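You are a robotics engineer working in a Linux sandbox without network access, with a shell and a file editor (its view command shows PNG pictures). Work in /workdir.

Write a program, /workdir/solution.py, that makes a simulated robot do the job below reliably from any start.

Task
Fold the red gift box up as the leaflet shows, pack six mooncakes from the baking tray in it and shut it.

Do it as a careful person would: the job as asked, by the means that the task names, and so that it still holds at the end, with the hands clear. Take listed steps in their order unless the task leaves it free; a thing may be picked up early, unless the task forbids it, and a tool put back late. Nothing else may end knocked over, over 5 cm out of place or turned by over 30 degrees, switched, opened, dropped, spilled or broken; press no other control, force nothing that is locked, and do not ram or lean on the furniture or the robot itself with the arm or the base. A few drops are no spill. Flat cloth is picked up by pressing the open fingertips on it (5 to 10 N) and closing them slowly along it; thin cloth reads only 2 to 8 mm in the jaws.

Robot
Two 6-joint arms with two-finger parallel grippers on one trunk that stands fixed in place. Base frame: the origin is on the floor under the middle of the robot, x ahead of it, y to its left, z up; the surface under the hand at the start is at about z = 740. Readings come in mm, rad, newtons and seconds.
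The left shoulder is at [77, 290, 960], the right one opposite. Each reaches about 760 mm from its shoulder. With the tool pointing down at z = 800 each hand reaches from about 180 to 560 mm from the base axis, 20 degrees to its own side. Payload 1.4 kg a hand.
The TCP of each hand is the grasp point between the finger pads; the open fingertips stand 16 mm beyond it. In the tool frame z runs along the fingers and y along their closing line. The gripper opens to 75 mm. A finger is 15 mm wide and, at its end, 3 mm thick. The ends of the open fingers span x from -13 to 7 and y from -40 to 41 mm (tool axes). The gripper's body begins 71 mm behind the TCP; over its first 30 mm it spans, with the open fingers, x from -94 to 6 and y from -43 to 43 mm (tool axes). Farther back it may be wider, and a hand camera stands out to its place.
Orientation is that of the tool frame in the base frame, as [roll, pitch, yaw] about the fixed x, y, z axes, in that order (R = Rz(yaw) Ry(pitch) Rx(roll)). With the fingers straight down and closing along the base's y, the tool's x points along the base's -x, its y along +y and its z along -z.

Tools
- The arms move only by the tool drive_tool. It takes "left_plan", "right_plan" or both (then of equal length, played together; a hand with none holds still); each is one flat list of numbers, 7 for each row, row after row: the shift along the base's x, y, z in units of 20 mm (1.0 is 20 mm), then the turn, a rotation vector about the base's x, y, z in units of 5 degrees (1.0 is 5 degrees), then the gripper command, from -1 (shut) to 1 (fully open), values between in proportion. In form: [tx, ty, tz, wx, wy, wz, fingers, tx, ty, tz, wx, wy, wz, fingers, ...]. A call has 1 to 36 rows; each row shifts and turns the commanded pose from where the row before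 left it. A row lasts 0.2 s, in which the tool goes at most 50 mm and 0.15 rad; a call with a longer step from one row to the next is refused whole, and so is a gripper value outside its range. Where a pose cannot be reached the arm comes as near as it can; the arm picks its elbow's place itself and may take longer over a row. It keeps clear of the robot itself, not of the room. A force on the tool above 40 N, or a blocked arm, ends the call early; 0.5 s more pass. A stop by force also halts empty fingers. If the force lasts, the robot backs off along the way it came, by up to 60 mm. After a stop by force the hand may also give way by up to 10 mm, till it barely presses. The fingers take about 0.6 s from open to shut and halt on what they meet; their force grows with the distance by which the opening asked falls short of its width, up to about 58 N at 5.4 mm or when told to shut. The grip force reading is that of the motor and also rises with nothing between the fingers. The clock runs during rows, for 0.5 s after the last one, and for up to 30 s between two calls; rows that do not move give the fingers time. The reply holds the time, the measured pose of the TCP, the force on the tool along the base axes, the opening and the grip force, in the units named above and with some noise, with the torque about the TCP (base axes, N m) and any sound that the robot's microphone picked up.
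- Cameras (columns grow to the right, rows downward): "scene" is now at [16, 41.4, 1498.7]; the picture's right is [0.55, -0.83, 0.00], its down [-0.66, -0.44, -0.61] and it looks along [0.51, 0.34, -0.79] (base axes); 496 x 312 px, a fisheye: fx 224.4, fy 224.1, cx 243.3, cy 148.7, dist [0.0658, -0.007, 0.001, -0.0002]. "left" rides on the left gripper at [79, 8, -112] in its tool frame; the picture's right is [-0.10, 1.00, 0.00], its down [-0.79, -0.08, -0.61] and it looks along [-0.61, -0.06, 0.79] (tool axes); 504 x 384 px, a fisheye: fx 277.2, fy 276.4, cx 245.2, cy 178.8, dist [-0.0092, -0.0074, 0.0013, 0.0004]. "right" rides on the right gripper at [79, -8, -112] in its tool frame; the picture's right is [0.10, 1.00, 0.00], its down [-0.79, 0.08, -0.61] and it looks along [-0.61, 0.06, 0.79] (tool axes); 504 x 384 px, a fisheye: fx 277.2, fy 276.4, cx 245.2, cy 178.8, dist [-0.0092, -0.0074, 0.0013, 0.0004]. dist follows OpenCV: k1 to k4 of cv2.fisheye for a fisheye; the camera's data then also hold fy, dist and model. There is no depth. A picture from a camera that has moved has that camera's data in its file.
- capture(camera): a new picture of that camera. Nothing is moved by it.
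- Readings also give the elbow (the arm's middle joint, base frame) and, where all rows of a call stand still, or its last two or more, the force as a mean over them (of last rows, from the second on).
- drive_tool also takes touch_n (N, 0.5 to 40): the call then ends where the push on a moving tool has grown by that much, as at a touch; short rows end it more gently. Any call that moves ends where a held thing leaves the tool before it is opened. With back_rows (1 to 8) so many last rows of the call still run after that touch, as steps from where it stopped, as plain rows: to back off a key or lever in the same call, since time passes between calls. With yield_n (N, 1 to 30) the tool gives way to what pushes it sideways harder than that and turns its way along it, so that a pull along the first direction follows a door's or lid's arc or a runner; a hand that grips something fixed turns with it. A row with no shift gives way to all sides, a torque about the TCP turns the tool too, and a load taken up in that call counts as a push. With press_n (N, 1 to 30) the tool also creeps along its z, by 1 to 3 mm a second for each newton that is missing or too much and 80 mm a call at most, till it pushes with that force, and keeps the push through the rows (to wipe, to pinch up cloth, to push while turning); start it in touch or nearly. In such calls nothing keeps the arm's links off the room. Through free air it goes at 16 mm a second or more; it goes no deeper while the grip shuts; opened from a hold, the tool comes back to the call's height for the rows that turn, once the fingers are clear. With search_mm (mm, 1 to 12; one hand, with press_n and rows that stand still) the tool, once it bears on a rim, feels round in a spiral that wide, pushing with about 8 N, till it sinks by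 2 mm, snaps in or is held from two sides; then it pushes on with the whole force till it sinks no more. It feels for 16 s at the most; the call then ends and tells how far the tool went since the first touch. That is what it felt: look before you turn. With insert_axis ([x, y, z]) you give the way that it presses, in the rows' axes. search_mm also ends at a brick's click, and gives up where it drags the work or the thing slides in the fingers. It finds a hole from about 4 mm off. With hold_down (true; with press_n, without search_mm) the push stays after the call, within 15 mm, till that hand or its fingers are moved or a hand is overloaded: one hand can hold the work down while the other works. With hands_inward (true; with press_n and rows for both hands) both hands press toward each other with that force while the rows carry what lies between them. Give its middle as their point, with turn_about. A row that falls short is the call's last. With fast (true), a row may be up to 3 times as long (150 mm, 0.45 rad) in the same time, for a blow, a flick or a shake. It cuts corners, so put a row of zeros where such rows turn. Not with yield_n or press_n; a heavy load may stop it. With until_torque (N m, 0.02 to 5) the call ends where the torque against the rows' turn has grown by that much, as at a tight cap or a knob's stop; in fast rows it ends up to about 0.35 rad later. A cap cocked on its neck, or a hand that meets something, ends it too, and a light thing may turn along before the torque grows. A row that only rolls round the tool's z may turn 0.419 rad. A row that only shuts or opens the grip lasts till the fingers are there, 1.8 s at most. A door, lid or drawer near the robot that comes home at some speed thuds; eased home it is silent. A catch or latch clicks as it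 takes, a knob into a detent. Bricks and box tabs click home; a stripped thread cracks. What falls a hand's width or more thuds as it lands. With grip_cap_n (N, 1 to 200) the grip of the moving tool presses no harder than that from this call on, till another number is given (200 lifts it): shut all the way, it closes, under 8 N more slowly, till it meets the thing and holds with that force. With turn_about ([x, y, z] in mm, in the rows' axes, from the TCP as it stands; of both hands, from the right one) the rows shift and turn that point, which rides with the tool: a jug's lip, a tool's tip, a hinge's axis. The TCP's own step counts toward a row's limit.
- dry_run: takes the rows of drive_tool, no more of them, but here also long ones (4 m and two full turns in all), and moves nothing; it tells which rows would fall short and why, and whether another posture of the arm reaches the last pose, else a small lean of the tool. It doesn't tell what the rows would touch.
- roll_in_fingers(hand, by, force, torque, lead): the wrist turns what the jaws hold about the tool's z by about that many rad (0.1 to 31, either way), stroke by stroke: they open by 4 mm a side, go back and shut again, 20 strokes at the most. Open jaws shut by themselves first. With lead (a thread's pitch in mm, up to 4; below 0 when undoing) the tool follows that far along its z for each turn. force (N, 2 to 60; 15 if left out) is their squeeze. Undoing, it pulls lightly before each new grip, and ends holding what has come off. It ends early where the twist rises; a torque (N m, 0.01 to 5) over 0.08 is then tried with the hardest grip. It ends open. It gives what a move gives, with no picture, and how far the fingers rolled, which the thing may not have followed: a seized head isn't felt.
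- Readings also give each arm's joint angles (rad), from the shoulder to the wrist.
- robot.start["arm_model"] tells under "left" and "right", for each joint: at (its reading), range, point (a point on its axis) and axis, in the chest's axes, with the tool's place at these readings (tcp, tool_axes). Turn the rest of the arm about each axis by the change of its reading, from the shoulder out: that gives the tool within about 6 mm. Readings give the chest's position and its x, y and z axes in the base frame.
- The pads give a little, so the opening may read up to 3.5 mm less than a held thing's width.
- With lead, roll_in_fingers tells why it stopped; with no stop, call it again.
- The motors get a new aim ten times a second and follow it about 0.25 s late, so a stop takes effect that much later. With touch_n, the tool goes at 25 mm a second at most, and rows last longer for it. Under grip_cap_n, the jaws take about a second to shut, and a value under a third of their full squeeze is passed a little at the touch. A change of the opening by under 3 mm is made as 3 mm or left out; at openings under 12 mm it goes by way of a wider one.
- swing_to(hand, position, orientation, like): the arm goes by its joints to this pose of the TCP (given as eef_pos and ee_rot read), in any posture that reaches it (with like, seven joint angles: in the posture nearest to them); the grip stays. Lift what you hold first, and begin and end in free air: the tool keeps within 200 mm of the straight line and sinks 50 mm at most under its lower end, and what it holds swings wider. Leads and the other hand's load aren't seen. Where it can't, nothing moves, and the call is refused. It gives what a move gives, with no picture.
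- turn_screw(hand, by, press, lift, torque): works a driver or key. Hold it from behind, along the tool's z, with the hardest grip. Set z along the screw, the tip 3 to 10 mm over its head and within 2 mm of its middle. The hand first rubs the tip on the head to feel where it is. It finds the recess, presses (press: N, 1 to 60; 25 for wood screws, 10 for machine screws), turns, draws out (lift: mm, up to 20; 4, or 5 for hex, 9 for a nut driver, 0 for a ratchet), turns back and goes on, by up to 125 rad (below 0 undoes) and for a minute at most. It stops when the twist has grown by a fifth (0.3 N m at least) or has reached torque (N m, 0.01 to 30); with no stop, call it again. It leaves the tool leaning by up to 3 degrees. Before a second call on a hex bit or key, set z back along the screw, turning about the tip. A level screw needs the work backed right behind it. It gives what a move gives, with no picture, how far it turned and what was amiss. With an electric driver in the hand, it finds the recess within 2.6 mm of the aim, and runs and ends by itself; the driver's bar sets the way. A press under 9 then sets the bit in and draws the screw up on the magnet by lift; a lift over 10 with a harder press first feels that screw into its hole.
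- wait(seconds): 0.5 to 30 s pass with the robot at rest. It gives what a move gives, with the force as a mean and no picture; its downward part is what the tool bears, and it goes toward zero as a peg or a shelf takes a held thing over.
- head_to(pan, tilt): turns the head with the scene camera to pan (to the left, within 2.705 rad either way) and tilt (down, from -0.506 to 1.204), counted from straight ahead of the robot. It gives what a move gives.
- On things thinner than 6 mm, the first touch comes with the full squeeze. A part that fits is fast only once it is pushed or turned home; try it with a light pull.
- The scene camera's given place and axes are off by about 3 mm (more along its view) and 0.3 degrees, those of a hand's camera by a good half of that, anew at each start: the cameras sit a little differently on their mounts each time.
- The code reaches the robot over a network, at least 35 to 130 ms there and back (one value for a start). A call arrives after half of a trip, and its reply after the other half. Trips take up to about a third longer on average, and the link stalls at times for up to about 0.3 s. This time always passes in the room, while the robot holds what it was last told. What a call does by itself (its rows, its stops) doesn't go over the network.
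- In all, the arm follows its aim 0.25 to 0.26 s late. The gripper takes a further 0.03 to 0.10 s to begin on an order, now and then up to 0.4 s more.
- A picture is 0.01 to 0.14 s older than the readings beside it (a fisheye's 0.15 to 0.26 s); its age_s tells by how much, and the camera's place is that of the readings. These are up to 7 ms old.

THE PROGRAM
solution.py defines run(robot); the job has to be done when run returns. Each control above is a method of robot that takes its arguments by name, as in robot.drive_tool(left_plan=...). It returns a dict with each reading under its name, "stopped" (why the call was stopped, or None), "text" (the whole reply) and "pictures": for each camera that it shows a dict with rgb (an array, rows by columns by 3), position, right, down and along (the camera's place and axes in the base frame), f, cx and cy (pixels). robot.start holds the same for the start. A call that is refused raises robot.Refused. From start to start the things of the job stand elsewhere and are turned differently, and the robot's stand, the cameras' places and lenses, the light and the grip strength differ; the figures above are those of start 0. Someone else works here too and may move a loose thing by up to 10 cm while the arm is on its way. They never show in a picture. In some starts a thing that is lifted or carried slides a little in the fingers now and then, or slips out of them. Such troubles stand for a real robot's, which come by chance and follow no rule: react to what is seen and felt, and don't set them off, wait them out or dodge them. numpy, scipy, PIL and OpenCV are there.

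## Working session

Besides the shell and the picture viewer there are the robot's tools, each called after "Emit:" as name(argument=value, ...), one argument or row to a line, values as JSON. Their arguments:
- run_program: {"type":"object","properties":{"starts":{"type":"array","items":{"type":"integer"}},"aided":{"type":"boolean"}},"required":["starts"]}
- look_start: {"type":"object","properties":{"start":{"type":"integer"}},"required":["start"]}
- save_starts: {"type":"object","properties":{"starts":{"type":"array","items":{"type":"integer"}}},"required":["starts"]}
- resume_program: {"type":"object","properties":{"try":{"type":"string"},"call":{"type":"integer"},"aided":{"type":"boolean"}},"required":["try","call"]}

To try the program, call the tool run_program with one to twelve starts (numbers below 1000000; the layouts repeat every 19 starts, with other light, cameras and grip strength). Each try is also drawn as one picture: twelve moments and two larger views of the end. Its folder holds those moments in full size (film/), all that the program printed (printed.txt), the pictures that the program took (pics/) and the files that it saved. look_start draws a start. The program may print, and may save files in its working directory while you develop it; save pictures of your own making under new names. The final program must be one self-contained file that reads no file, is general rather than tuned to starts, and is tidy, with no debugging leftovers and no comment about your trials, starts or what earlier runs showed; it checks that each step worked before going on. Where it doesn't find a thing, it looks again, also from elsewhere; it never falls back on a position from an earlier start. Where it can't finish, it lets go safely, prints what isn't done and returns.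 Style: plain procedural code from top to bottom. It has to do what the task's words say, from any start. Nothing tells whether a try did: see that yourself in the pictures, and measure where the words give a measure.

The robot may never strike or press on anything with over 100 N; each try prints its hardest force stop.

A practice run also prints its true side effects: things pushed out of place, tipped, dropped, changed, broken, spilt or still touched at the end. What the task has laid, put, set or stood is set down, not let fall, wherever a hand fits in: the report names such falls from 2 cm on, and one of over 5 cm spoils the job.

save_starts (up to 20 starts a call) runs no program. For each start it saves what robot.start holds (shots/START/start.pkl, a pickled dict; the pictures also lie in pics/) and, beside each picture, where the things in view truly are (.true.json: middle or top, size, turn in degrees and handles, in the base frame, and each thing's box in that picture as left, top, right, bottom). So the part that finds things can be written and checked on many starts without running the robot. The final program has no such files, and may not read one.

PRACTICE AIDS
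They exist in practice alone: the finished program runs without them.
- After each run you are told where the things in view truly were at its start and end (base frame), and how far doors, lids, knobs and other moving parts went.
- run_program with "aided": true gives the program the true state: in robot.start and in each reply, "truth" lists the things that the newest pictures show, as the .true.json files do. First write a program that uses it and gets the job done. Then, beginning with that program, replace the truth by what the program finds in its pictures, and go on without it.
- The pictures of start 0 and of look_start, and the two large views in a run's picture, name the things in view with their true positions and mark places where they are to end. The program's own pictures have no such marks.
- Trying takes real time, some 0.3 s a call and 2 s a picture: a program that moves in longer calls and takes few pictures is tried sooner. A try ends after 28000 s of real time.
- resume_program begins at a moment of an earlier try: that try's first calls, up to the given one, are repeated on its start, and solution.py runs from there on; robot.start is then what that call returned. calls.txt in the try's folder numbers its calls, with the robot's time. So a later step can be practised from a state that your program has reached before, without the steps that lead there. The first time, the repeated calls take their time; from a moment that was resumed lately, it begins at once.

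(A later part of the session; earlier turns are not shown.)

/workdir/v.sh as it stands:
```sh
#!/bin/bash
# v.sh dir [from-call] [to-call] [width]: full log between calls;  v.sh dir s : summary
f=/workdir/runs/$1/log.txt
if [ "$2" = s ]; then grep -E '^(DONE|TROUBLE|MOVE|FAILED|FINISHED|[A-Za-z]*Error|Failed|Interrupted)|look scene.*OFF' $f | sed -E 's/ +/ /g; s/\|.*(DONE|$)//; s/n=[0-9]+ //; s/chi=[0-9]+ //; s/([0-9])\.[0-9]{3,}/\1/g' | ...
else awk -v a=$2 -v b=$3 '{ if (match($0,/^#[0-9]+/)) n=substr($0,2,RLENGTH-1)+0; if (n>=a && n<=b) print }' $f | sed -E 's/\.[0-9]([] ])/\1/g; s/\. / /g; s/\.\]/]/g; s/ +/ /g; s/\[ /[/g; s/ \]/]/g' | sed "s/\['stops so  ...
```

```bash
cd /workdir/src; cat p7_steps.py
```

```text
# ---------------------------------------------------------------- making a stroke

def go_to_rest(hand):
    if np.linalg.norm(difference(tool_pose(hand), RESTS[hand])) > 25:
        travel(hand, RESTS[hand], 75)


def retreat(hand):
    """Let go, draw the fingers back and take the hand to its rest."""
    tool = tool_pose(hand)
    if S.now[hand + "_grip_force"] > 2 and S.now[hand + "_finger_gap"] > 1.5:
        set_opening(hand, min(S.now[hand + "_finger_gap"] + 12, 75))
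    if room_from_things(arm_now(hand)[0], {}, ())[0] < 30:
        go(hand, step_to(tool, speed=60), step_to(shifted(tool, 15 * Z - 55 * tool[:3, 2]), speed=70))
    go_to_rest(hand)


GAZE = (0.35, 1.1)


def gaze(pan, tilt):
    if S.gaze != (pan, tilt):
        act("head_to", pan=pan, tilt=tilt)
        S.gaze = pan, tilt


def find_box():
    """With the hands at rest, see where the box is and how it stands; if need be, with the head turned."""
    for pan, tilt in (GAZE, (0.7, 1.0), (0.0, 1.0), GAZE):
        gaze(pan, tilt)
        if look("scene") > 0.7:
            return gaze(*GAZE)
    raise Failed("the box is not to be seen")


def glance(hand):
    """Look with a hand's camera and, if that leaves doubt, with the head's.  Returns the hand's picture."""
    agreement, view = look(hand), S.view
    if agreement < 0.8:
        look("scene")
    return view


def inspect(hand, target, away, unlike=None):
    """Look at a point with a hand's camera, from a pose that suits the arm and differs from an earlier one."""
    tools = np.tile(np.eye(4), (len(ROTATIONS), 1, 1))
    tools[:, :3, :3], tools[:, :3, 3] = ROTATIONS, target - ROTATIONS @ (-0.45 * away, 0, away)
    index, own, tight, _, q = fitting(hand, step_to(tools, 75), ())
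    if not len(index):
        return None
    pick = index[np.argmin(own + 4 * tight + np.abs(q[:, 5]) / 10 + (0 if unlike is None else np.abs(TURNS[unlike, index] - 55) / 3))]
    travel(hand, tools[pick], 75)
    glance(hand)
    return pick


def loose_cakes(view):
    """The cakes in a picture that are not in their slots."""
    box = inverse(box_pose())
    return [foot for foot in find_cakes(view) if all(np.linalg.norm(carry(box, foot)[:2] - spot) > 25 for spot in S.packed)]


def note_loose_cakes(cakes):
    note_cakes({f"cake {i}": foot for i, foot in enumerate(cakes[:CAKES - len(S.packed)])})
    if len(S.cakes) == CAKES and not any(map(in_box, cakes)):
        note_tray(cakes[:CAKES])


def views_from_elsewhere():
    for pan, tilt in ((-0.1, 1.0), (0.5, 0.8)):
        gaze(pan, tilt)
        yield take_picture("scene")
    for hand in HANDS:
        yield take_picture(hand)
    for hand in HANDS:
        inspect(hand, box_pose()[:3, 3], 150)
        go_to_rest(hand)
        yield S.view


def find_loose_cakes():
    """Find the cakes that are yet to be packed in the last picture; look from elsewhere while some are missing."""
    cakes, views = loose_cakes(S.view), views_from_elsewhere()
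    while len(cakes) + len(S.packed) < CAKES and (view := next(views, None)):
        cakes += [foot for foot in loose_cakes(view) if all(np.linalg.norm(foot - known) > 35 for known in cakes)]
    gaze(*GAZE)
    if not cakes and len(S.packed) < CAKES:
        raise Failed("no mooncake is to be seen")
    note_loose_cakes(cakes)


def confirm():
    """Look closely at panels that have moved and were not seen since."""
    for hand in HANDS:
        if S.unseen:
            log('UNSEEN', S.unseen)  #D
            index = list(PANELS).index(min(S.unseen))
            inspect(hand, (placed_panels(S.mean[BOX], S.mean[BENDS])[index] @ PANEL_BLOCKS[index][0])[:3, 3], 110)
            go_to_rest(hand)
    S.unseen = {}


def check_unchanged(shape):
    """Break off if the box's pose and creases are no longer those that a stroke was planned for."""
    change = S.mean[:len(SHAPE)] - shape
    if np.linalg.norm(change[[0, 1, 5]] * (1, 1, 2)) > 12:
        raise Interrupted("the box has moved")
    if np.abs(change[BENDS]).max() > 12:
        raise Interrupted("a panel has moved")


def approach(hand, stroke, looking=True):
    """Take a hand to the start of a stroke and look from there.  Returns the stroke's path as it is after the look."""
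    shape = shape_with({})
    travel(hand, stroke()[0].tool, stroke()[0].gap)
    S.view = glance(hand) if looking else S.view
    check_unchanged(shape)
    if not allowed(hand, stroke()):
        raise Interrupted("the arm cannot follow")
    return stroke()


def must_follow(hand, path):
    if not follow(hand, path):
        raise Interrupted("a stroke was cut short")


def back_out(hand, path):
    """Take a hand back along the path by which it came."""
    go(hand, *[step_to(point.tool, point.gap, speed=80) for point in path[-2::-1]])


def shaken(changes, touched):
    """After a stroke, grow less sure of the box's place and of the creases, most of those that bore the stroke."""
    bearing = [PANELS[name].parent for name in CREASES if name in changes]
    for name, angle in bends().items():
        doubt(name, 6 if name in bearing else 3 if name in touched or abs(angle) > 5 else 0)
    box_may_have_moved(4)
    to_be_seen(changes)


def carry_out(hand, stroke, hold, touched):
    """Make a stroke while the other hand holds the box, if it takes that; take the hands away and see what came of it."""
    before, held, changes = bends(), {}, {}
    try:
        if hold:
            holding = approach(other(hand), hold)
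            held = holding[-1].angles
            must_follow(other(hand), holding)
            expect(held, 2)
            box_may_have_moved(3)
        path = approach(hand, stroke, "back" not in held)
        changes = {name: value for name, value in path[-1].angles.items() if name not in held}
        S.guesses = [changes]
        must_follow(hand, path)
        expect(changes, 8)
        S.guesses = [{name: before[name] for name in changes if name in CREASES}]
    finally:
        expect({name: before[name] for name in held}, 4)
        shaken(changes, touched)
    if hold:
        back_out(other(hand), holding)
    close_up = take_picture(hand)
    go_to_rest(hand)
    go_to_rest(other(hand))
    find_box()
    cakes = loose_cakes(S.view)
    if len(cakes) + len(S.packed) >= CAKES:
        note_loose_cakes(cakes)
    recognise(close_up)
    confirm()


def no_way():
    raise Interrupted("no pose of the hands fits")


def planned(cost, make=no_way):
    """A plan: what it costs, and the function that carries it out."""
    return SimpleNamespace(cost=cost, make=make if np.isfinite(cost) else no_way)


def plan(choices, touched, hold_choices=None):
    """The cost of the best way to make a stroke, and a function that makes it."""
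    cost, hand, stroke, hold = choose(choices, ("table", *touched), hold_choices)
    return planned(cost, partial(carry_out, hand, stroke, hold, touched))


# ---------------------------------------------------------------- folding

def plan_side_lift(name):
    s, far = SIDES[name], other(name) + " side"
    if far in standing_walls():
        return plan_tilt(name + " side", (50, 42))
    rims = [(abs(u) / 20, far, (u, -s * 151.2), s * Y) for u in (0, -45, 45)]
    return plan(lifts(name + " side", rims, 7 if bends()[far] < 6 else 4, 40), list(PANELS),
                holds(18, (0, 126 * s), (0, -2 * s), [(u, 126 * s) for u in (0, -35, 35)]))


def plan_side_sweep(name):
    """A side that lies low is first raised with little overlap.  Its ears end up bent a little outward."""
    s, crease = SIDES[name], name + " side"
    pushes = [(np.clip(1.05 * bends()[crease] - 2, 5, 14), 65, 29, 4, 0)] * int(bends()[crease] < 25) + [(15, 155, 88, 8, 10)]
    ears = {ear: -12 for ear in with_children(crease)[1:] if abs(bends()[ear]) < 20}
    choices = [(cost + abs(u) / 20, stroke) for u in (0, -45, 45)
               for cost, stroke in steered(partial(sweep_path, crease, (u, s * 151.2), -s * Y, pushes, False, ears), ("table", *with_children(crease)))]
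    return plan(choices, with_children(crease), holds(20, (0, -66 * s), (0, 2 * s)))


def plan_ear(name, end):
    s, crease = SIDES[name], f"{name} {end} ear"
    e, top, seconds = (-1, 160, 3) if end == "front" else (1, 156, 2)
    stroke = partial(sweep_path, crease, (e * 123, s * 143), -s * Y, [(29, top, 0.57 * top, 10, seconds)], True, {})
    return plan(steered(stroke, ("table", crease, end)), [crease, end], holds(14, (0, -66 * s)) + [(cost + 6, hold) for cost, hold in clamps(8)])


def plan_tilt(crease, tops):
    walls = [wall for wall in standing_walls() if wall != "front" and not S.packed]
    return plan([(cost / 2 + (tops[0] - top) / 2, partial(tilt_path, crease, wall, spot, rot, top))
                 for top in tops for cost, wall, spot, rot in wall_grips(walls, range(-56, 57, 7))], [*walls, "floor"])


def astride_front(path, places):
    """Ways to take a path with the fingers on both sides of the front wall, best at the first of these places."""
    return [(abs(v - places[0]) / 30 + (pitch / 14) ** 2 + (lean / 6) ** 2, partial(path, v, turn(Y, -lean) @ turn(X, pitch) @ pointing(-Z, flip * X)))
            for v in places for pitch in range(-36, 37, 12) for lean in (0, 8, -8) for flip in (1, -1)]


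FRONT_TOUCHED = [*with_children("front"), "left front ear", "right front ear", "floor"]


def plan_front_roll():
    return plan(astride_front(lock_path, (0, -28, 28)), FRONT_TOUCHED, clamps(12))


def plan_front_press():
    """Press on the locked wall over one tab, and the next time over the other."""
    return plan(astride_front(press_path, np.array([55, 40, 20]) * (-1) ** S.setbacks), FRONT_TOUCHED)


def plan_wing_start(name):
    s, wing = SIDES[name], name + " wing"
    return plan([((105 - top) / 4 + ((pitch - 10) / 25) ** 2 + abs(u - 225) / 15,
                  partial(twist_path, wing, wing, (u, s * 111), turn(Z, s * pitch) @ pointing(-s * Y, flip * Z), np.linspace(45, top, 4), 1, 75))
                 for top in (105, 90, 75) for u in (210, 228) for pitch in range(-10, 51, 10) for flip in (1, -1)], with_children("back"))


def plan_wing_sweep(name):
    s, wing = SIDES[name], name + " wing"
    flat = {name: 0 for name in ("back", "lid") if name == "back" or bends()[name] > 6}
    stroke = partial(sweep_path, wing, (200, s * 138.6), -s * Y, [(14, 165, 98, 8, 5)], False, flat)
    spots = [(u, v * s) for u in (145, 185, 225) for v in (-60, -10, 40, 75)]
    return plan(steered(stroke, ("table", wing, "lid")), [wing, "lid"], holds(18, (200, -10 * s), (0, 2 * s), spots, **flat))


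def plan_back():
    course = np.linspace(bends()["back"], 90, 7)
    choices = [(6 * slip + (pitch / 20) ** 2 + (225 - u) / 15,
                partial(twist_path, "back", name + " wing", (u, s * 114), turn(Z, s * pitch) @ pointing(-s * Y, flip * Z), course, 3, 44, slip))
               for name, s in SIDES.items() for u in (205, 225) for pitch in range(-30, 31, 10) for flip in (1, -1) for slip in (0.25, 0.45, 0.65)]
    return plan(choices, with_children("back"), holds(15, (0, 0)) + clamps(8))


def plan_flap():
    grips = [(pitch, v) for pitch in range(-100, 101, 10) for v in ((-68, -30, 30, 68) if abs(pitch) < 40 else (68 * np.sign(pitch),))]
    return plan([((100 - top) / 3 + start / 15,
                  partial(twist_path, "flap", "flap", (288, v), turn(Z, pitch) @ pointing(-X, flip * Z), np.linspace(start, top, 5), 0, 60 + start / 3))
                 for top in (100, 90, 80) for start in (0, 25, 45) for pitch, v in grips for flip in (1, -1)], with_children("back"))


# ---------------------------------------------------------------- moving the box to where the arms can work

def way_cramped(target):
    return max(cramped(on_the_way(target, share)) for share in (0.35, 0.7, 1))


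def remoteness(place, target):
    return np.linalg.norm(np.subtract(place, target) * (1, 1, 3))


def plan_shift(target):
    """Pinch a standing wall and slide the box to the target, or a good part of the way."""
    grips = [(wall, (u, s * 122), -s * Y) for name, s in SIDES.items() for wall in {name + " side"} & set(standing_walls()) for u in (0, -40, 40)]
    grips += [("front", (u, v), X) for v in (0, -60, 60) for u in (-98, -110) if "front" in standing_walls()]
    return plan([((pitch / 18) ** 2 + 60 * (1 - share) + (spot[0] == -110) * 3,
                  partial(shift_path, wall, spot, turn(Z, pitch) @ pointing(inward, flip * Z), tuple(on_the_way(target, share).values())))
                 for wall, spot, inward in grips for pitch in range(-45, 46, 15) for flip in (1, -1) for share in (1, 0.5)],
                [*with_children("front"), "left side", "right side"])


def plan_slide(target):
    """Drag or shove the flat blank nearer to the target."""
    here, choices = box_place(), []
    far = remoteness(here, target)
    for share in (1, 0.5):
        way = np.r_[target[:2] - here[:2], 0] * share * min(1, 120 / far)
        cost = 50 * remoteness(here + way, target) / far + way_cramped(here + way)
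        choices += [(cost + (lean / 16) ** 2, partial(drag_path, turn(Z, spin) @ turn(Y, -lean) @ DOWN, way))
                    for spin in range(0, 360, 20) for lean in range(-24, 37, 12)]
        angle = np.clip(target[2] - here[2], -25, 25) * share
        for u, v in ((-155, 97.7), (-95, 149.2), (215, 138.6), (290, 86.5)) if abs(angle) > 3 else ():
            s = np.sign(angle * (BLANK_MIDDLE[0] - u))
            rim, inward = np.array([u, s * v, 0]), -s * Y
            cost = 50 * remoteness(shoved_place(rim, inward, angle), target) / far + way_cramped(shoved_place(rim, inward, angle))
            choices += [(cost + (pitch / 16) ** 2 + (lean / 16) ** 2,
                         partial(shove_path, rim, inward, turn(X, s * lean) @ turn(inward, pitch) @ pointing(-Z, flip * inward), angle))
                        for pitch in range(-40, 41, 10) for lean in (0, 12, -12, 24, -24) for flip in (1, -1)]
    return plan(choices, list(PANELS))


def cost_if(changes, planner):
    """What a step would cost with these changes to the box."""
    mean = S.mean
    S.mean = np.r_[shape_with(changes), mean[len(SHAPE):]]
    cost, S.mean = planner().cost, mean
    return cost


def plan_ahead(*steps):
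    """The cost of the worst of several steps, each given as the changes made till then and its planner."""
    worst = 0
    for changes, planner in steps:
        worst = max(worst, cost_if(changes, planner)) if np.isfinite(worst) else worst
    return SimpleNamespace(cost=worst, make=lambda: None)


def better_place(planner, places, cost_here):
    """Near one of the places that suit a step, where the box has room and the step costs least; None to stay."""
    near = np.mgrid[-60:61:20, -60:61:20, -20:21:10].reshape(3, -1).T
    spots = np.vstack([place + near for place in places])
    odds = np.concatenate([3 * rank + np.linalg.norm(near * (1, 1, 3), axis=1) / 8 for rank in range(len(places))])
    odds += [remoteness(spot, box_place()) / 40 + cramped(at_place(spot)) + way_cramped(spot) for spot in spots]
    best, found = (cost_here - SHIFT_COST, None), 0
    for _ in range(16):
        pick = odds.argmin()
        if odds[pick] >= best[0] or found == 3:
            break
        cost = cost_if(at_place(spots[pick]), planner)
        found += np.isfinite(cost)
        log('   place', spots[pick], round(odds[pick]), np.round(cost))  #D
        best = min(best, (cost + odds[pick], spots[pick]), key=lambda b: b[0])
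        odds += 12 * np.exp(-(np.linalg.norm((spots - spots[pick]) * (1, 1, 3), axis=1) / 35) ** 2)
        odds[pick] = np.inf
    return best[1]


SHIFT_COST = 25


def make_room_for(planner, places):
    """Plan a step, after moving the box if the arms work much better elsewhere."""
    step, target = planner(), None
    for _ in range(8):
        if target is None or remoteness(target, box_place()) < 15:
            target = better_place(planner, places, step.cost)
        if target is None:
            break
        shift = plan_shift(target) if standing_walls() else plan_slide(target)
        log('MOVE', box_place(), target, step.cost, shift.cost)  #D
        if not np.isfinite(shift.cost):
            break
        shift.make()
        S.guesses = []
        step = planner()
        if step.cost < SHIFT_COST + 15:
            break
    return step


def clear_hands():
    """Take both hands away, the upper one first."""
    for hand in 2 * sorted(HANDS, key=lambda hand: -tool_pose(hand)[2, 3]):
        with suppress(Interrupted):
            retreat(hand)


def attempt(what, planner, places):
    """Make one try at a step.  If it is broken off, take the hands away and look afresh."""
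    log('=====', what)  #D
    S.guesses = []
    try:
        make_room_for(planner, places).make()
    except Interrupted as trouble:
        print(f"Broken off while {what}: {trouble}.")
        log('TROUBLE', trouble)  #D
        clear_hands()
        box_may_have_moved(6)
        find_box()
        with suppress(Interrupted):
            find_loose_cakes()
            confirm()
```

```bash
cd /workdir/src; cat p8_top.py dev.py; sed -n 158,190p p4_vision.py
```

```text
# ---------------------------------------------------------------- packing

def plan_cake(name, slot):
    choices, touched = [], ("table", name, "tray", "floor")
    for lean in range(-32, 49, 8):
        rots = np.array([turn(Z, yaw) @ turn(Y, -lean) @ DOWN for yaw in range(0, 360, 10)])
        for hand in HANDS:
            ends = [fitting(hand, over_cake(rots, foot, gap), touched) for foot, gap in ((S.cakes[name], 66), (carry(box_pose(), (*slot, CARD)), 55))]
            firsts, seconds = (index[np.argsort(tight + np.abs(q[:, 4] - 45) / 20)[:3]] for index, _, tight, _, q in ends)
            choices += [((lean / 16) ** 2, partial(cake_path, name, slot, rots[a], rots[b])) for a in firsts for b in seconds]
    cost, hand, stroke, _ = choose(choices, touched)
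    return planned(cost, partial(pack_cake, hand, stroke, name, slot))


def plan_packing(cakes=None, budget=None):
    """The first step of a way to fill the slots in their order, with the farthest cakes first.  A cake that no hand
    can carry to a slot in one go is set down in the box's middle on its way."""
    known, packed, budget = S.cakes, S.packed, budget or [40]
    cakes, box = known if cakes is None else cakes, box_pose()
    spots = {name: carry(inverse(box), foot)[:2] for name, foot in cakes.items()}
    astray = [name for name in cakes if in_box(cakes[name])]

    def free(slot, name):
        return all(np.linalg.norm(np.subtract(slot, spot)) > 50 for spot in packed + [spots[each] for each in spots if each != name])
    moves = [(name, slot) for slot in SLOTS for name in astray or sorted(cakes, key=lambda name: -np.linalg.norm(spots[name])) if free(slot, name)]
    moves = [move for move in moves if astray or move[1] == moves[0][1]]
    moves += [(name, WAYSIDE) for name, _ in moves if not astray and free(WAYSIDE, name)]
    best = planned(np.inf if cakes else 0)
    for name, slot in moves:
        if best.cost < 100 or budget[0] <= 0:
            break
        budget[0] -= 1
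        note_cakes(cakes)
        step = plan_cake(name, slot)
        if np.isfinite(step.cost):
            left = {each: carry(box, (*slot, CARD)) if each == name else foot for each, foot in cakes.items() if each != name or slot == WAYSIDE}
            S.packed = packed + [slot] * (slot != WAYSIDE)
            step.cost = max(step.cost + 5 * (slot == WAYSIDE), min(plan_packing(left, budget).cost, 100 * len(left)))
            S.packed, best = packed, min(best, step, key=lambda each: each.cost)
    note_cakes(known)
    return best


def put_back(hand, path):
    """Carry a cake back along its way and set it down where it was taken."""
    reached = min(range(2, len(path) - 2), key=lambda i: np.linalg.norm(difference(path[i].tool, tool_pose(hand))))
    go(hand, *[step_to(point.tool, speed=70) for point in path[reached:1:-1]])
    release_cake(hand)


def check_packed(view):
    """A cake that is seen to lie off its slot no longer counts as packed."""
    for foot in find_cakes(view):
        spot = carry(inverse(box_pose()), foot)[:2]
        if in_box(foot): log('   in box', spot)  #D
        S.packed = [slot for slot in S.packed if not 9 < np.linalg.norm(spot - slot) < 30]


def pack_cake(hand, stroke, name, slot):
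    """Look for the cake from above it, take it, look at the box from above that, and set the cake down."""
    approach(hand, stroke)
    seen = min(loose_cakes(S.view), key=lambda foot: np.linalg.norm(foot - S.cakes[name]), default=np.inf)
    if np.linalg.norm(seen - S.cakes[name]) > 12:
        raise Interrupted("the cake has moved")
    S.cakes[name], shape = seen, shape_with({})
    path = stroke()
    try:
        must_follow(hand, path[:-5])
        box_may_have_moved(2)
        glance(hand)
        check_unchanged(shape)
        must_follow(hand, stroke()[-5:])
    except Interrupted:
        if S.now[hand + "_grip_force"] > 2:
            put_back(hand, path)
        raise
    S.packed += [slot] * (slot != WAYSIDE)
    box_may_have_moved(2)
    check_packed(glance(hand))
    go_to_rest(hand)
    find_box()
    find_loose_cakes()


# ---------------------------------------------------------------- shutting

LID_TOUCHED = ("table", "flap", "lid", "top", "inner", "front")


def plan_shutting():
    """One hand swings the lid up, and then props the back wall, while the other tucks the flap in."""
    start = [bends()[name] for name in ("back", "lid", "flap")]
    tucks = [(((lean - 28) / 6) ** 2 + (pitch / 20) ** 2, partial(tuck_path, 0, turn(Y, -lean) @ turn(X, pitch) @ pointing(-Z, flip * X), start))
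             for lean in (16, 22, 28) for pitch in range(-40, 41, 10) for flip in (1, -1)]
    ends = {partial(lambda tuck: tuck()[5:], tuck): (cost, tuck) for cost, tuck in tucks if any(review(h, tuck(), LID_TOUCHED) for h in HANDS)}
    cost, hand, end, prop = choose([(cost, end) for end, (cost, _) in ends.items()], LID_TOUCHED, props(0, start[2]))
    waiting = hand and review(hand, ends[end][1]()[:3], LID_TOUCHED)
    if not waiting:
        return planned(np.inf)
    best = (np.inf, None)
    for more, swing in steered(partial(swing_path, 60 * S.arm[other(hand)].side, start), LID_TOUCHED):
        work, last = (review(other(hand), part, LID_TOUCHED) for part in (swing(), swing()[-4:]))
        if work:
            best = min(best, (more + work.penalty + crowding(last.spheres, [s[-1:] for s in waiting.spheres]), swing), key=lambda b: b[0])
    return planned((cost + best[0]) / 2, partial(shut_lid, hand, best[1], ends[end][1], prop))


def shut_lid(hand, swing, tuck, prop):
    helper = other(hand)
    S.guesses = [{"back": back, "lid": lid, "flap": flap} for back, lid, flap in ((40, 5, 55), (50, 20, 60), (50, 35, 75), (70, 45, 75))]
    path = approach(helper, swing)[:-2]
    must_follow(helper, path)
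    expect(path[-1].angles, 5)
    box_may_have_moved(3)
    path = approach(hand, tuck)[:3]
    must_follow(hand, path)
    go(helper, step_to(shifted(S.goal[helper].tool, 50 * Z)))
    expect(path[-1].angles, 5)
    go_to_rest(helper)
    must_follow(hand, tuck()[3:6])
    expect(tuck()[5].angles, 5)
    box_may_have_moved(3)
    propping = approach(helper, prop)
    must_follow(helper, propping)
    must_follow(hand, tuck()[6:])
    expect(tuck()[-1].angles, 5)
    back_out(helper, propping)
    go_to_rest(hand)
    go_to_rest(helper)
    shaken({"lid": 90}, LID_TOUCHED)
    find_box()
    confirm()


def plan_pat():
    return plan([(abs(v) / 20 + (lean / 14) ** 2, partial(pat_path, v, turn(turn(Z, way)[0], lean) @ turn(Z, spin) @ DOWN))
                 for v in (0, -30, 30) for lean in (0, 14, 28) for way in range(0, 360, 60) for spin in range(0, 360, 45)], LID_TOUCHED)


# ---------------------------------------------------------------- the job

# Places of the box (x, y, yaw) at which the arms are at ease with each part of the job.
FOR_SIDES = [(390, 150, 10), (390, 190, 35)]
FOR_EARS = {"back": [(370, 130, 5), (380, 180, 35)], "front": [(400, 130, 5), (405, 180, 35)]}
FOR_FRONT = [(405, 170, 35), (450, 130, 10)]
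FOR_WINGS = {"left": [(345, 120, 0), (360, 190, 20)], "right": [(345, 120, 0), (300, 200, 0), (290, 270, 0)]}
FOR_BACK = [(375, 160, 30), (360, 120, 0)]
FOR_LID = [(385, 150, 38)]
MOST_TRIES = 6


def survey():
    """Find the blank, the leaflet and the cakes, and learn how the hands' readings are off."""
    move({hand: [step_to(RESTS[hand], 75, speed=200)] for hand in HANDS})
    gaze(*GAZE)
    expect(search_box(take_picture("scene")), 12)
    find_box()
    views = [S.view]
    find_loose_cakes()
    look("left")
    foot = find_leaflet(views + [S.view])
    if foot is None:
        gaze(0.9, 0.9)
        foot = find_leaflet(views + [S.view, take_picture("scene")])
        gaze(*GAZE)
    if foot is not None:
        note_leaflet(foot)
    note_table()
    for hand in HANDS:
        first = inspect(hand, box_pose()[:3, 3], 110)
        inspect(hand, box_pose()[:3, 3], 75, first)
        go_to_rest(hand)
    find_box()


def job_step(what, planner, places, measure=lambda: 0, wanted=1, least=0, patience=2):
    """A step is done when its measure has the wanted value.  Once it had that, or after so many tries, the least will do."""
    return SimpleNamespace(what=what, planner=planner, places=places, measure=measure, wanted=wanted, least=least, patience=patience)


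def angle_of(*creases):
    return lambda: sum(bends()[name] for name in creases)


def lid_off_table():
    """The back wall's angle, which matters while a finger has yet to get under a wing."""
    return bends()["back"] if min(bends()[name + " wing"] for name in SIDES) < 20 else np.inf


def job_steps():
    """The steps of the job in their order."""
    lifted = {"left side": 12, "right side": 12}
    sides_ahead = partial(plan_ahead, ({}, partial(plan_side_lift, "left")), ({"left side": 12}, partial(plan_side_lift, "right")),
                          *((lifted, partial(plan_side_sweep, name)) for name in SIDES))
    steps = [job_step("making room for the sides", sides_ahead, FOR_SIDES, patience=1)]
    steps += [job_step(f"lifting the {name} side", partial(plan_side_lift, name), FOR_SIDES, angle_of(name + " side"), 7, 5) for name in SIDES]
    steps += [job_step(f"folding the {name} side up", partial(plan_side_sweep, name), FOR_SIDES, angle_of(name + " side"), 78, 55, 3) for name in SIDES]
    steps += [job_step(f"folding the {name} {end} ear in", partial(plan_ear, name, end), FOR_EARS[end], angle_of(f"{name} {end} ear"), 75, 60, 3)
              for end in ("back", "front") for name in SIDES]
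    steps += [job_step("starting the front wall", partial(plan_tilt, "front", (68, 60)), FOR_FRONT, angle_of("front"), 16, 12),
              job_step("rolling the front wall over the ears", plan_front_roll, FOR_FRONT, angle_of("front"), 78, 78),
              job_step("pressing the tabs home", plan_front_press, FOR_FRONT, lambda: S.clicks, 2, 0, 4),
              job_step("starting the back wall", partial(plan_tilt, "back", (66, 58, 50, 42)), FOR_BACK, lid_off_table, 5, 3, 3)]
    for name in SIDES:
        steps += [job_step(f"starting the {name} wing", partial(plan_wing_start, name), FOR_WINGS[name], angle_of(name + " wing"), 25, 20),
                  job_step(f"folding the {name} wing", partial(plan_wing_sweep, name), FOR_WINGS[name], angle_of(name + " wing"), 90, 75, 3)]
    steps += [job_step("raising the back wall", plan_back, FOR_BACK, angle_of("back"), 26, 20, 3),
              job_step("folding the flap", plan_flap, FOR_LID, angle_of("flap"), 35, 26, 3),
              job_step("making room for the cakes", partial(plan_ahead, ({}, plan_shutting), ({}, plan_packing)), FOR_LID, patience=1)]
    steps += [job_step(f"packing mooncake {count}", plan_packing, FOR_LID, lambda: len(S.packed), count, count) for count in range(1, CAKES + 1)]
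    return steps + [job_step("shutting the lid", plan_shutting, FOR_LID, lambda: min(bends()["back"], bends()["lid"]), 70, 70),
                    job_step("pressing the lid down", plan_pat, FOR_LID, angle_of("back", "lid"), 174, 165)]


def first_undone(steps):
    """The first step that is not done as the box now is."""
    for step in steps:
        content = step.what in S.finished or S.tries[step.what] >= step.patience
        if step.measure() < (step.least if content else step.wanted):
            return step
        if step.what not in S.finished: S.finished.add(step.what); checkpoint(step.what)  #D
        S.finished.add(step.what)
    return None


def work_through(steps):
    """Do the steps, going back to an earlier one whenever its work has come undone."""
    while step := first_undone(steps):
        S.setbacks = S.tries[step.what]
        if S.setbacks == MOST_TRIES:
            raise Failed(f"{step.what} did not work")
        if step.what == STOP_AT: return  #D
        S.tries[step.what] += 1
        S.clicks *= int(bends()["front"] > 70)
        attempt(step.what, step.planner, step.places)


def run(robot):
    begin(robot)
    steps = job_steps()
    try:
        survey()
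        work_through(steps)
        print("The box is folded, packed with six mooncakes and shut.")
    except (Failed, Interrupted) as trouble:
        clear_hands()
        print(f"Stopped: {trouble}.  Not done:", ", ".join(step.what for step in steps[steps.index(first_undone(steps) or steps[-1]):]))

# ---------------------------------------------------------------- development only
import pickle, os, time, traceback
np.set_printoptions(precision=1, suppress=True, linewidth=220)
LOG = open('log.txt', 'w')
TRUE_NAMES = {'front wall': 'front', 'wall top': 'top', 'inner wall': 'inner', 'back wall': 'back', 'lid': 'lid', 'left lid wing': 'left wing', 'right lid wing': 'right wing'}
def log(*a):
    print(*a, file=LOG, flush=True)
def truth(reply=None):
    out = {}
    for t in (reply or S.last).get('truth', []):
        n = t['name']
        if n == 'red gift box': out['box'] = (*t['centre'], t['yaw'] + 90, t['tilt'])
        elif n.startswith('red gift box ') and 'now' in t:
            n = n[13:]; n = TRUE_NAMES.get(n, n)
            out[n if n in CREASES else 'flap'] = t['now']
    return out
def short(n): return ''.join(w[0] for w in n.split()) if ' ' in n else n
def tstr(t=None):
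    t = t or truth()
    return ' '.join(f"{short(k)}={np.round(v).astype(int)}" for k, v in t.items() if k == 'box' or abs(v - (S.seen.get(k, 0))) >= 1.5 or (S.goal['left'] and k in S.goal['left'].angles) or (S.goal['right'] and k in S.goal['right'].angles))
S.calls = 0; S.seen = {}; S.stepwise = 0; S.marks = 0; S.last = {}
def notes(a): return [l[:120] for l in a['text'].split('\n') if not l.startswith(('stops so far', 'time', 'left_', 'right_', 'chest', 'head pan', 'left joints', 'right joints')) and l.strip()]
def trace(kind, a, b):
    if kind == 'drive':
        B = inverse(box_pose())
        for h in b:
            tip = carry(B @ tool_pose(h), TIP * Z); g = S.goal[h]
            e = tip - carry(B @ g.tool, TIP * Z) if g else 0
            log(f"#{S.calls} t={a['time']:.0f} {h[0]} tip", tip, 'e', e, [round(v) for k, v in g.angles.items() if k in CREASES] if g else '', 'F', B[:3, :3] @ a[h + '_contact_force'], 'gap', a[h + '_finger_gap'], a[h + '_grip_force'], a['stopped'] or '', '|', tstr(), notes(a) or '')
    elif kind == 'picture':
        b.call = S.calls; b.truth = truth(a); b.cakes = [t['centre'] for t in a.get('truth', []) if t['name'] == 'mooncake']
        pickle.dump(({k: v for k, v in vars(b).items() if k not in ('smooth', 'red', 'warm', 'rgb', 'hidden')}, np.packbits(b.hidden), S.mean, S.cov.astype(np.float32), cv2.imencode('.png', b.rgb)[1]), open(f'w{S.calls:03d}_{b.name}.pkl', 'wb'))
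    elif kind == 'seen':
        fit, view = a, b; t = view.truth
        im = cv2.resize(view.rgb[:, :, ::-1], None, fx=2, fy=2, interpolation=cv2.INTER_CUBIC)
        cs, _ = cv2.findContours(view.hidden.astype(np.uint8), cv2.RETR_LIST, cv2.CHAIN_APPROX_NONE)
        cv2.drawContours(im, [c * 2 for c in cs], -1, (200, 100, 0), 1)
        if fit is not None:
            for p, ok in zip(fit.pixels, fit.agree): cv2.circle(im, tuple(np.round(2 * p + .5).astype(int)), 1, (0, 255, 0) if ok else (255, 0, 255), -1)
            off = ' '.join(f'{short(k)}={v:.0f}/{t[k]:.0f}' for k, v in bends().items() if k in t and abs(v - t[k]) > 4)
            log(f"#{view.call} look {view.name} n={len(fit.agree)} ok={fit.agree.mean():.2f} chi={fit.surprise:.0f} mis={misfit(view, S.mean):.0f} box", box_place(), 'err', box_place() - np.array(t['box'])[[0, 1, 3]] if 'box' in t else '', 'OFF ' + off if off else '', '|', tstr(t).partition(']')[2] if t else '')
            if view.name == 'scene': S.seen.update(t)
        cv2.putText(im, f'#{view.call}', (5, 25), 0, .8, (0, 255, 255), 2)
        cv2.imwrite(f'v{view.call:03d}_{view.name}.jpg', im)
def checkpoint(what):
    S.marks += 1
    pickle.dump({k: v for k, v in vars(S).items() if k not in ('robot', 'view', 'blocks', 'goal')}, open(f'state_{S.calls}.pkl', 'wb'))
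    log('DONE', what, 'call', S.calls, 't', round(S.now['time']), '|', ' '.join(f'{short(k)}={v:.0f}' for k, v in S.seen.items() if k != 'box' and abs(v) > 2))
def load_state(robot, path):
    S.unseen, S.finished, S.tries, S.guesses = {}, set(), Counter(), []; vars(S).update(pickle.load(open(path, 'rb'))); S.robot = robot; S.blocks = {}; S.goal = {h: None for h in HANDS}
def show(best):
    c,h,st,ho=best
    if h is None: return 'NONE'
    d=lambda r: f"z{np.round(r[:,2],1)}x{np.round(r[:,0],1)}"
    rot=box_pose()[:3,:3].T@st()[2].tool[:3,:3]
    rim=[tuple(map(int,a)) for a in st.args if isinstance(a,tuple) and len(a)==2 and not isinstance(a[0],str)]
    return f"{c:4.0f} {st.func.__name__[:-5]} {h[0]} {rim[0] if rim else ''} {d(rot)}" + (f" hold {ho.args[:1+(ho.func is clamp_path)]} {d(ho.args[1+(ho.func is clamp_path)])}" if ho else '')
_carry_out = carry_out
def carry_out(hand, stroke, hold, touched):
    log('PLAN', show((0, hand, stroke, hold))); _carry_out(hand, stroke, hold, touched)
def peek(cam='scene'):
    ask('capture', camera=cam); log('peek', tstr())
def run(robot):
    global STOP_AT
    try:
        import json
        if robot.start['time'] > 0:
            path, STOP_AT, stepwise, done = json.load(open('/workdir/tmp/resume.json'))[str(round(robot.start['time'], 1))]
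            load_state(robot, path); S.stepwise = stepwise
            for step in job_steps()[:done]: S.finished.add(step.what)
        else:
            begin(robot); survey()
        work_through(job_steps())
        log('FINISHED')
    except Exception: log(traceback.format_exc()[-700:]); log('FAILED'); clear_hands()
STOP_AT = None
    pixels = project(view, point(EDGE_PLACE, z))
    clear, outline = np.linalg.norm(along - centre, axis=1) > 0.08, True
    for s, covered in ((-1.5, 1), (1.5, 0), (3.5, 0)):
        outline &= at_pixels(card, 2 * (pixels + s * normal) + 0.5, outside=2) == covered
        clear &= at_pixels(view.hidden.view(np.uint8), pixels + s * normal, outside=1) == 0
    shown = line & in_sight(view, panels, middle)
    outline &= ~line & (cdist(pixels, pixels[shown]) > np.abs(half_width[shown]) + 5).all(1)
    good = clear & (shown | outline)
    return EDGE_PANEL[good], np.c_[EDGE_PLACE, z][good], pixels[good], normal[good], line[good]


def find_lines(view, pixels, normals, reach):
    """Along each normal, the nearest tan line within reach: offset, and whether found."""
    s = np.arange(-np.ceil(reach.max()) - 4, np.ceil(reach.max()) + 5)
    across = pixels[:, None] + s[None, :, None] * normals[:, None]
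    strength = np.mean([at_pixels(view.lines, across + k * normals[:, None, ::-1] * (1, -1), 1) for k in (-2, 0, 2)], 0)
    score = np.where((strength > LINE) & (np.abs(s) <= reach[:, None]), np.sqrt(np.abs(strength)) / (1 + (s / reach[:, None]) ** 2), 0)
    best = np.clip(score.argmax(1), 4, len(s) - 5)
    window = strength[np.arange(len(best))[:, None], best[:, None] + np.arange(-4, 5)]
    weights = np.maximum(window - 0.5 * window.max(1, keepdims=True), 0) + 1e-6
    return s[best] + weights @ np.arange(-4, 5) / weights.sum(1), score.max(1) > 0


def find_edges(view, pixels, normals, reach):
    """Along each normal, the nearest place within reach where red card ends: offset, and whether found."""
    s = np.arange(-np.ceil(reach.max()) - 3, np.ceil(reach.max()) + 3.1, 0.5)
    line = pixels[:, None] + s[None, :, None] * normals[:, None]
    r, g, b = (at_pixels(view.smooth[..., i], line, 1, np.nan) for i in range(3))
    red, hidden = r - g, at_pixels(view.hidden.view(np.uint8), line, outside=1) > 0
    share = red / (r + 8)
    ends = (share[:, :-10] > 0.36) & (g - b < 0.5 * red)[:, :-10] & (red[:, 10:] < 0.45 * red[:, :-10]) & (share[:, 10:] < 0.27)
    ends &= ~hidden[:, 10:] & ~hidden[:, :-10] & (np.abs(s[5:-5]) <= reach[:, None])
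    score = np.where(ends, np.nan_to_num(red[:, 4:-6] - red[:, 6:-4]) / (1 + (s[5:-5] / reach[:, None]) ** 2), 0)
```

```bash
cd /workdir; cat s.sh f.sh; ./s.sh runs/082_start9 | cut -c1-220; cat tmp/ed.py
```

```text
#!/bin/bash
# s.sh dir [from-call] [to-call]: one line for each attempt
python3 - "$@" <<'PY'
import sys,re
d=sys.argv[1]; a=int(sys.argv[2]) if len(sys.argv)>2 else 0; b=int(sys.argv[3]) if len(sys.argv)>3 else 1e9
n=0; cur=None; out=[]; seen={}; start={}
def flush():
    if cur and a<=cur[1]<=b:
        ch=' '.join(f'{k}={v}' for k,v in seen.items() if abs(v-start.get(k,0))>=4)
        print(f'#{cur[1]}',cur[0],*cur[2],'|',ch,cur[3])
for l in open(f'/workdir/runs/{d}/log.txt'):
    m=re.match(r'#(\d+)',l)
    if m: n=int(m.group(1))
    if l.startswith('====='):
        flush(); start=dict(seen); cur=[''.join(w[0] for w in l.split()[1:] if w!='the'),n,[],'']
    elif cur:
        if l.startswith('TROUBLE'): cur[2].append(f'!{"".join(w[0] for w in l.split()[2:])}@{n}')
        elif l.startswith('MOVE'): cur[2].append('mv')
        elif l.startswith('UNSEEN'): cur[2].append('un')
        elif l.startswith('HEARD'): cur[2].append(l.split(None,2)[2].strip()[:14])
        elif ' look ' in l:
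            for k,v in re.findall(r'(\w+)=(-?\d+)(?= |$)',l.split('|')[1]): seen[k]=int(v)
            m=re.search(r'OFF (.*?) \|',l); cur[3]=' '.join('~'+x for x in m.group(1).split() if abs(eval(x.split('=')[1].replace('/','-(')+')'))>8) if m else ''
    if re.match(r'FINISHED|FAILED|\w*Error|Failed',l): flush(); cur=None; print(l.strip()[:100])
PY
#!/bin/bash
# f.sh dir from to [width] [keep-regex]
/workdir/v.sh $1 $2 $3 400 | grep -v '^ alt' | sed -E 's/box=\[[^]]*\]//; s/ t=[0-9]+//; s/ gap 0 [0-9]+//; s/ tip / /; s/ +/ /g' | python3 -c "
import sys,re
k='${5:-.}'
for l in sys.stdin:
    a,b,c=l.rstrip().partition('|')
    if l.startswith('wait'): a,b,c='wait','|',l[4:]
    print((a+b+' '.join(w for w in c.split() if re.match(k,w)))[:${4:-150}])"
class F:
    def __init__(s,name): s.name='/workdir/src/'+name; s.t=open(s.name).read()
    def rep(s,a,b,n=1):
        assert s.t.count(a)>=1,(s.name,a)
        assert n!=1 or s.t.count(a)==1,('many',s.name,a)
        s.t=s.t.replace(a,b); return s
    def cut(s,a,b,new):
        i=s.t.index(a); j=s.t.index(b,i+1) if b else len(s.t); s.t=s.t[:i]+new+s.t[j:]; return s
    def __enter__(s): return s
    def __exit__(s,e,*a):
        if not e: open(s.name,'w').write(s.t)Traceback (most recent call last):
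  File "<stdin>", line 8, in <module>
FileNotFoundError: [Errno 2] No such file or directory: '/workdir/runs/runs/082_start9/log.txt'
```

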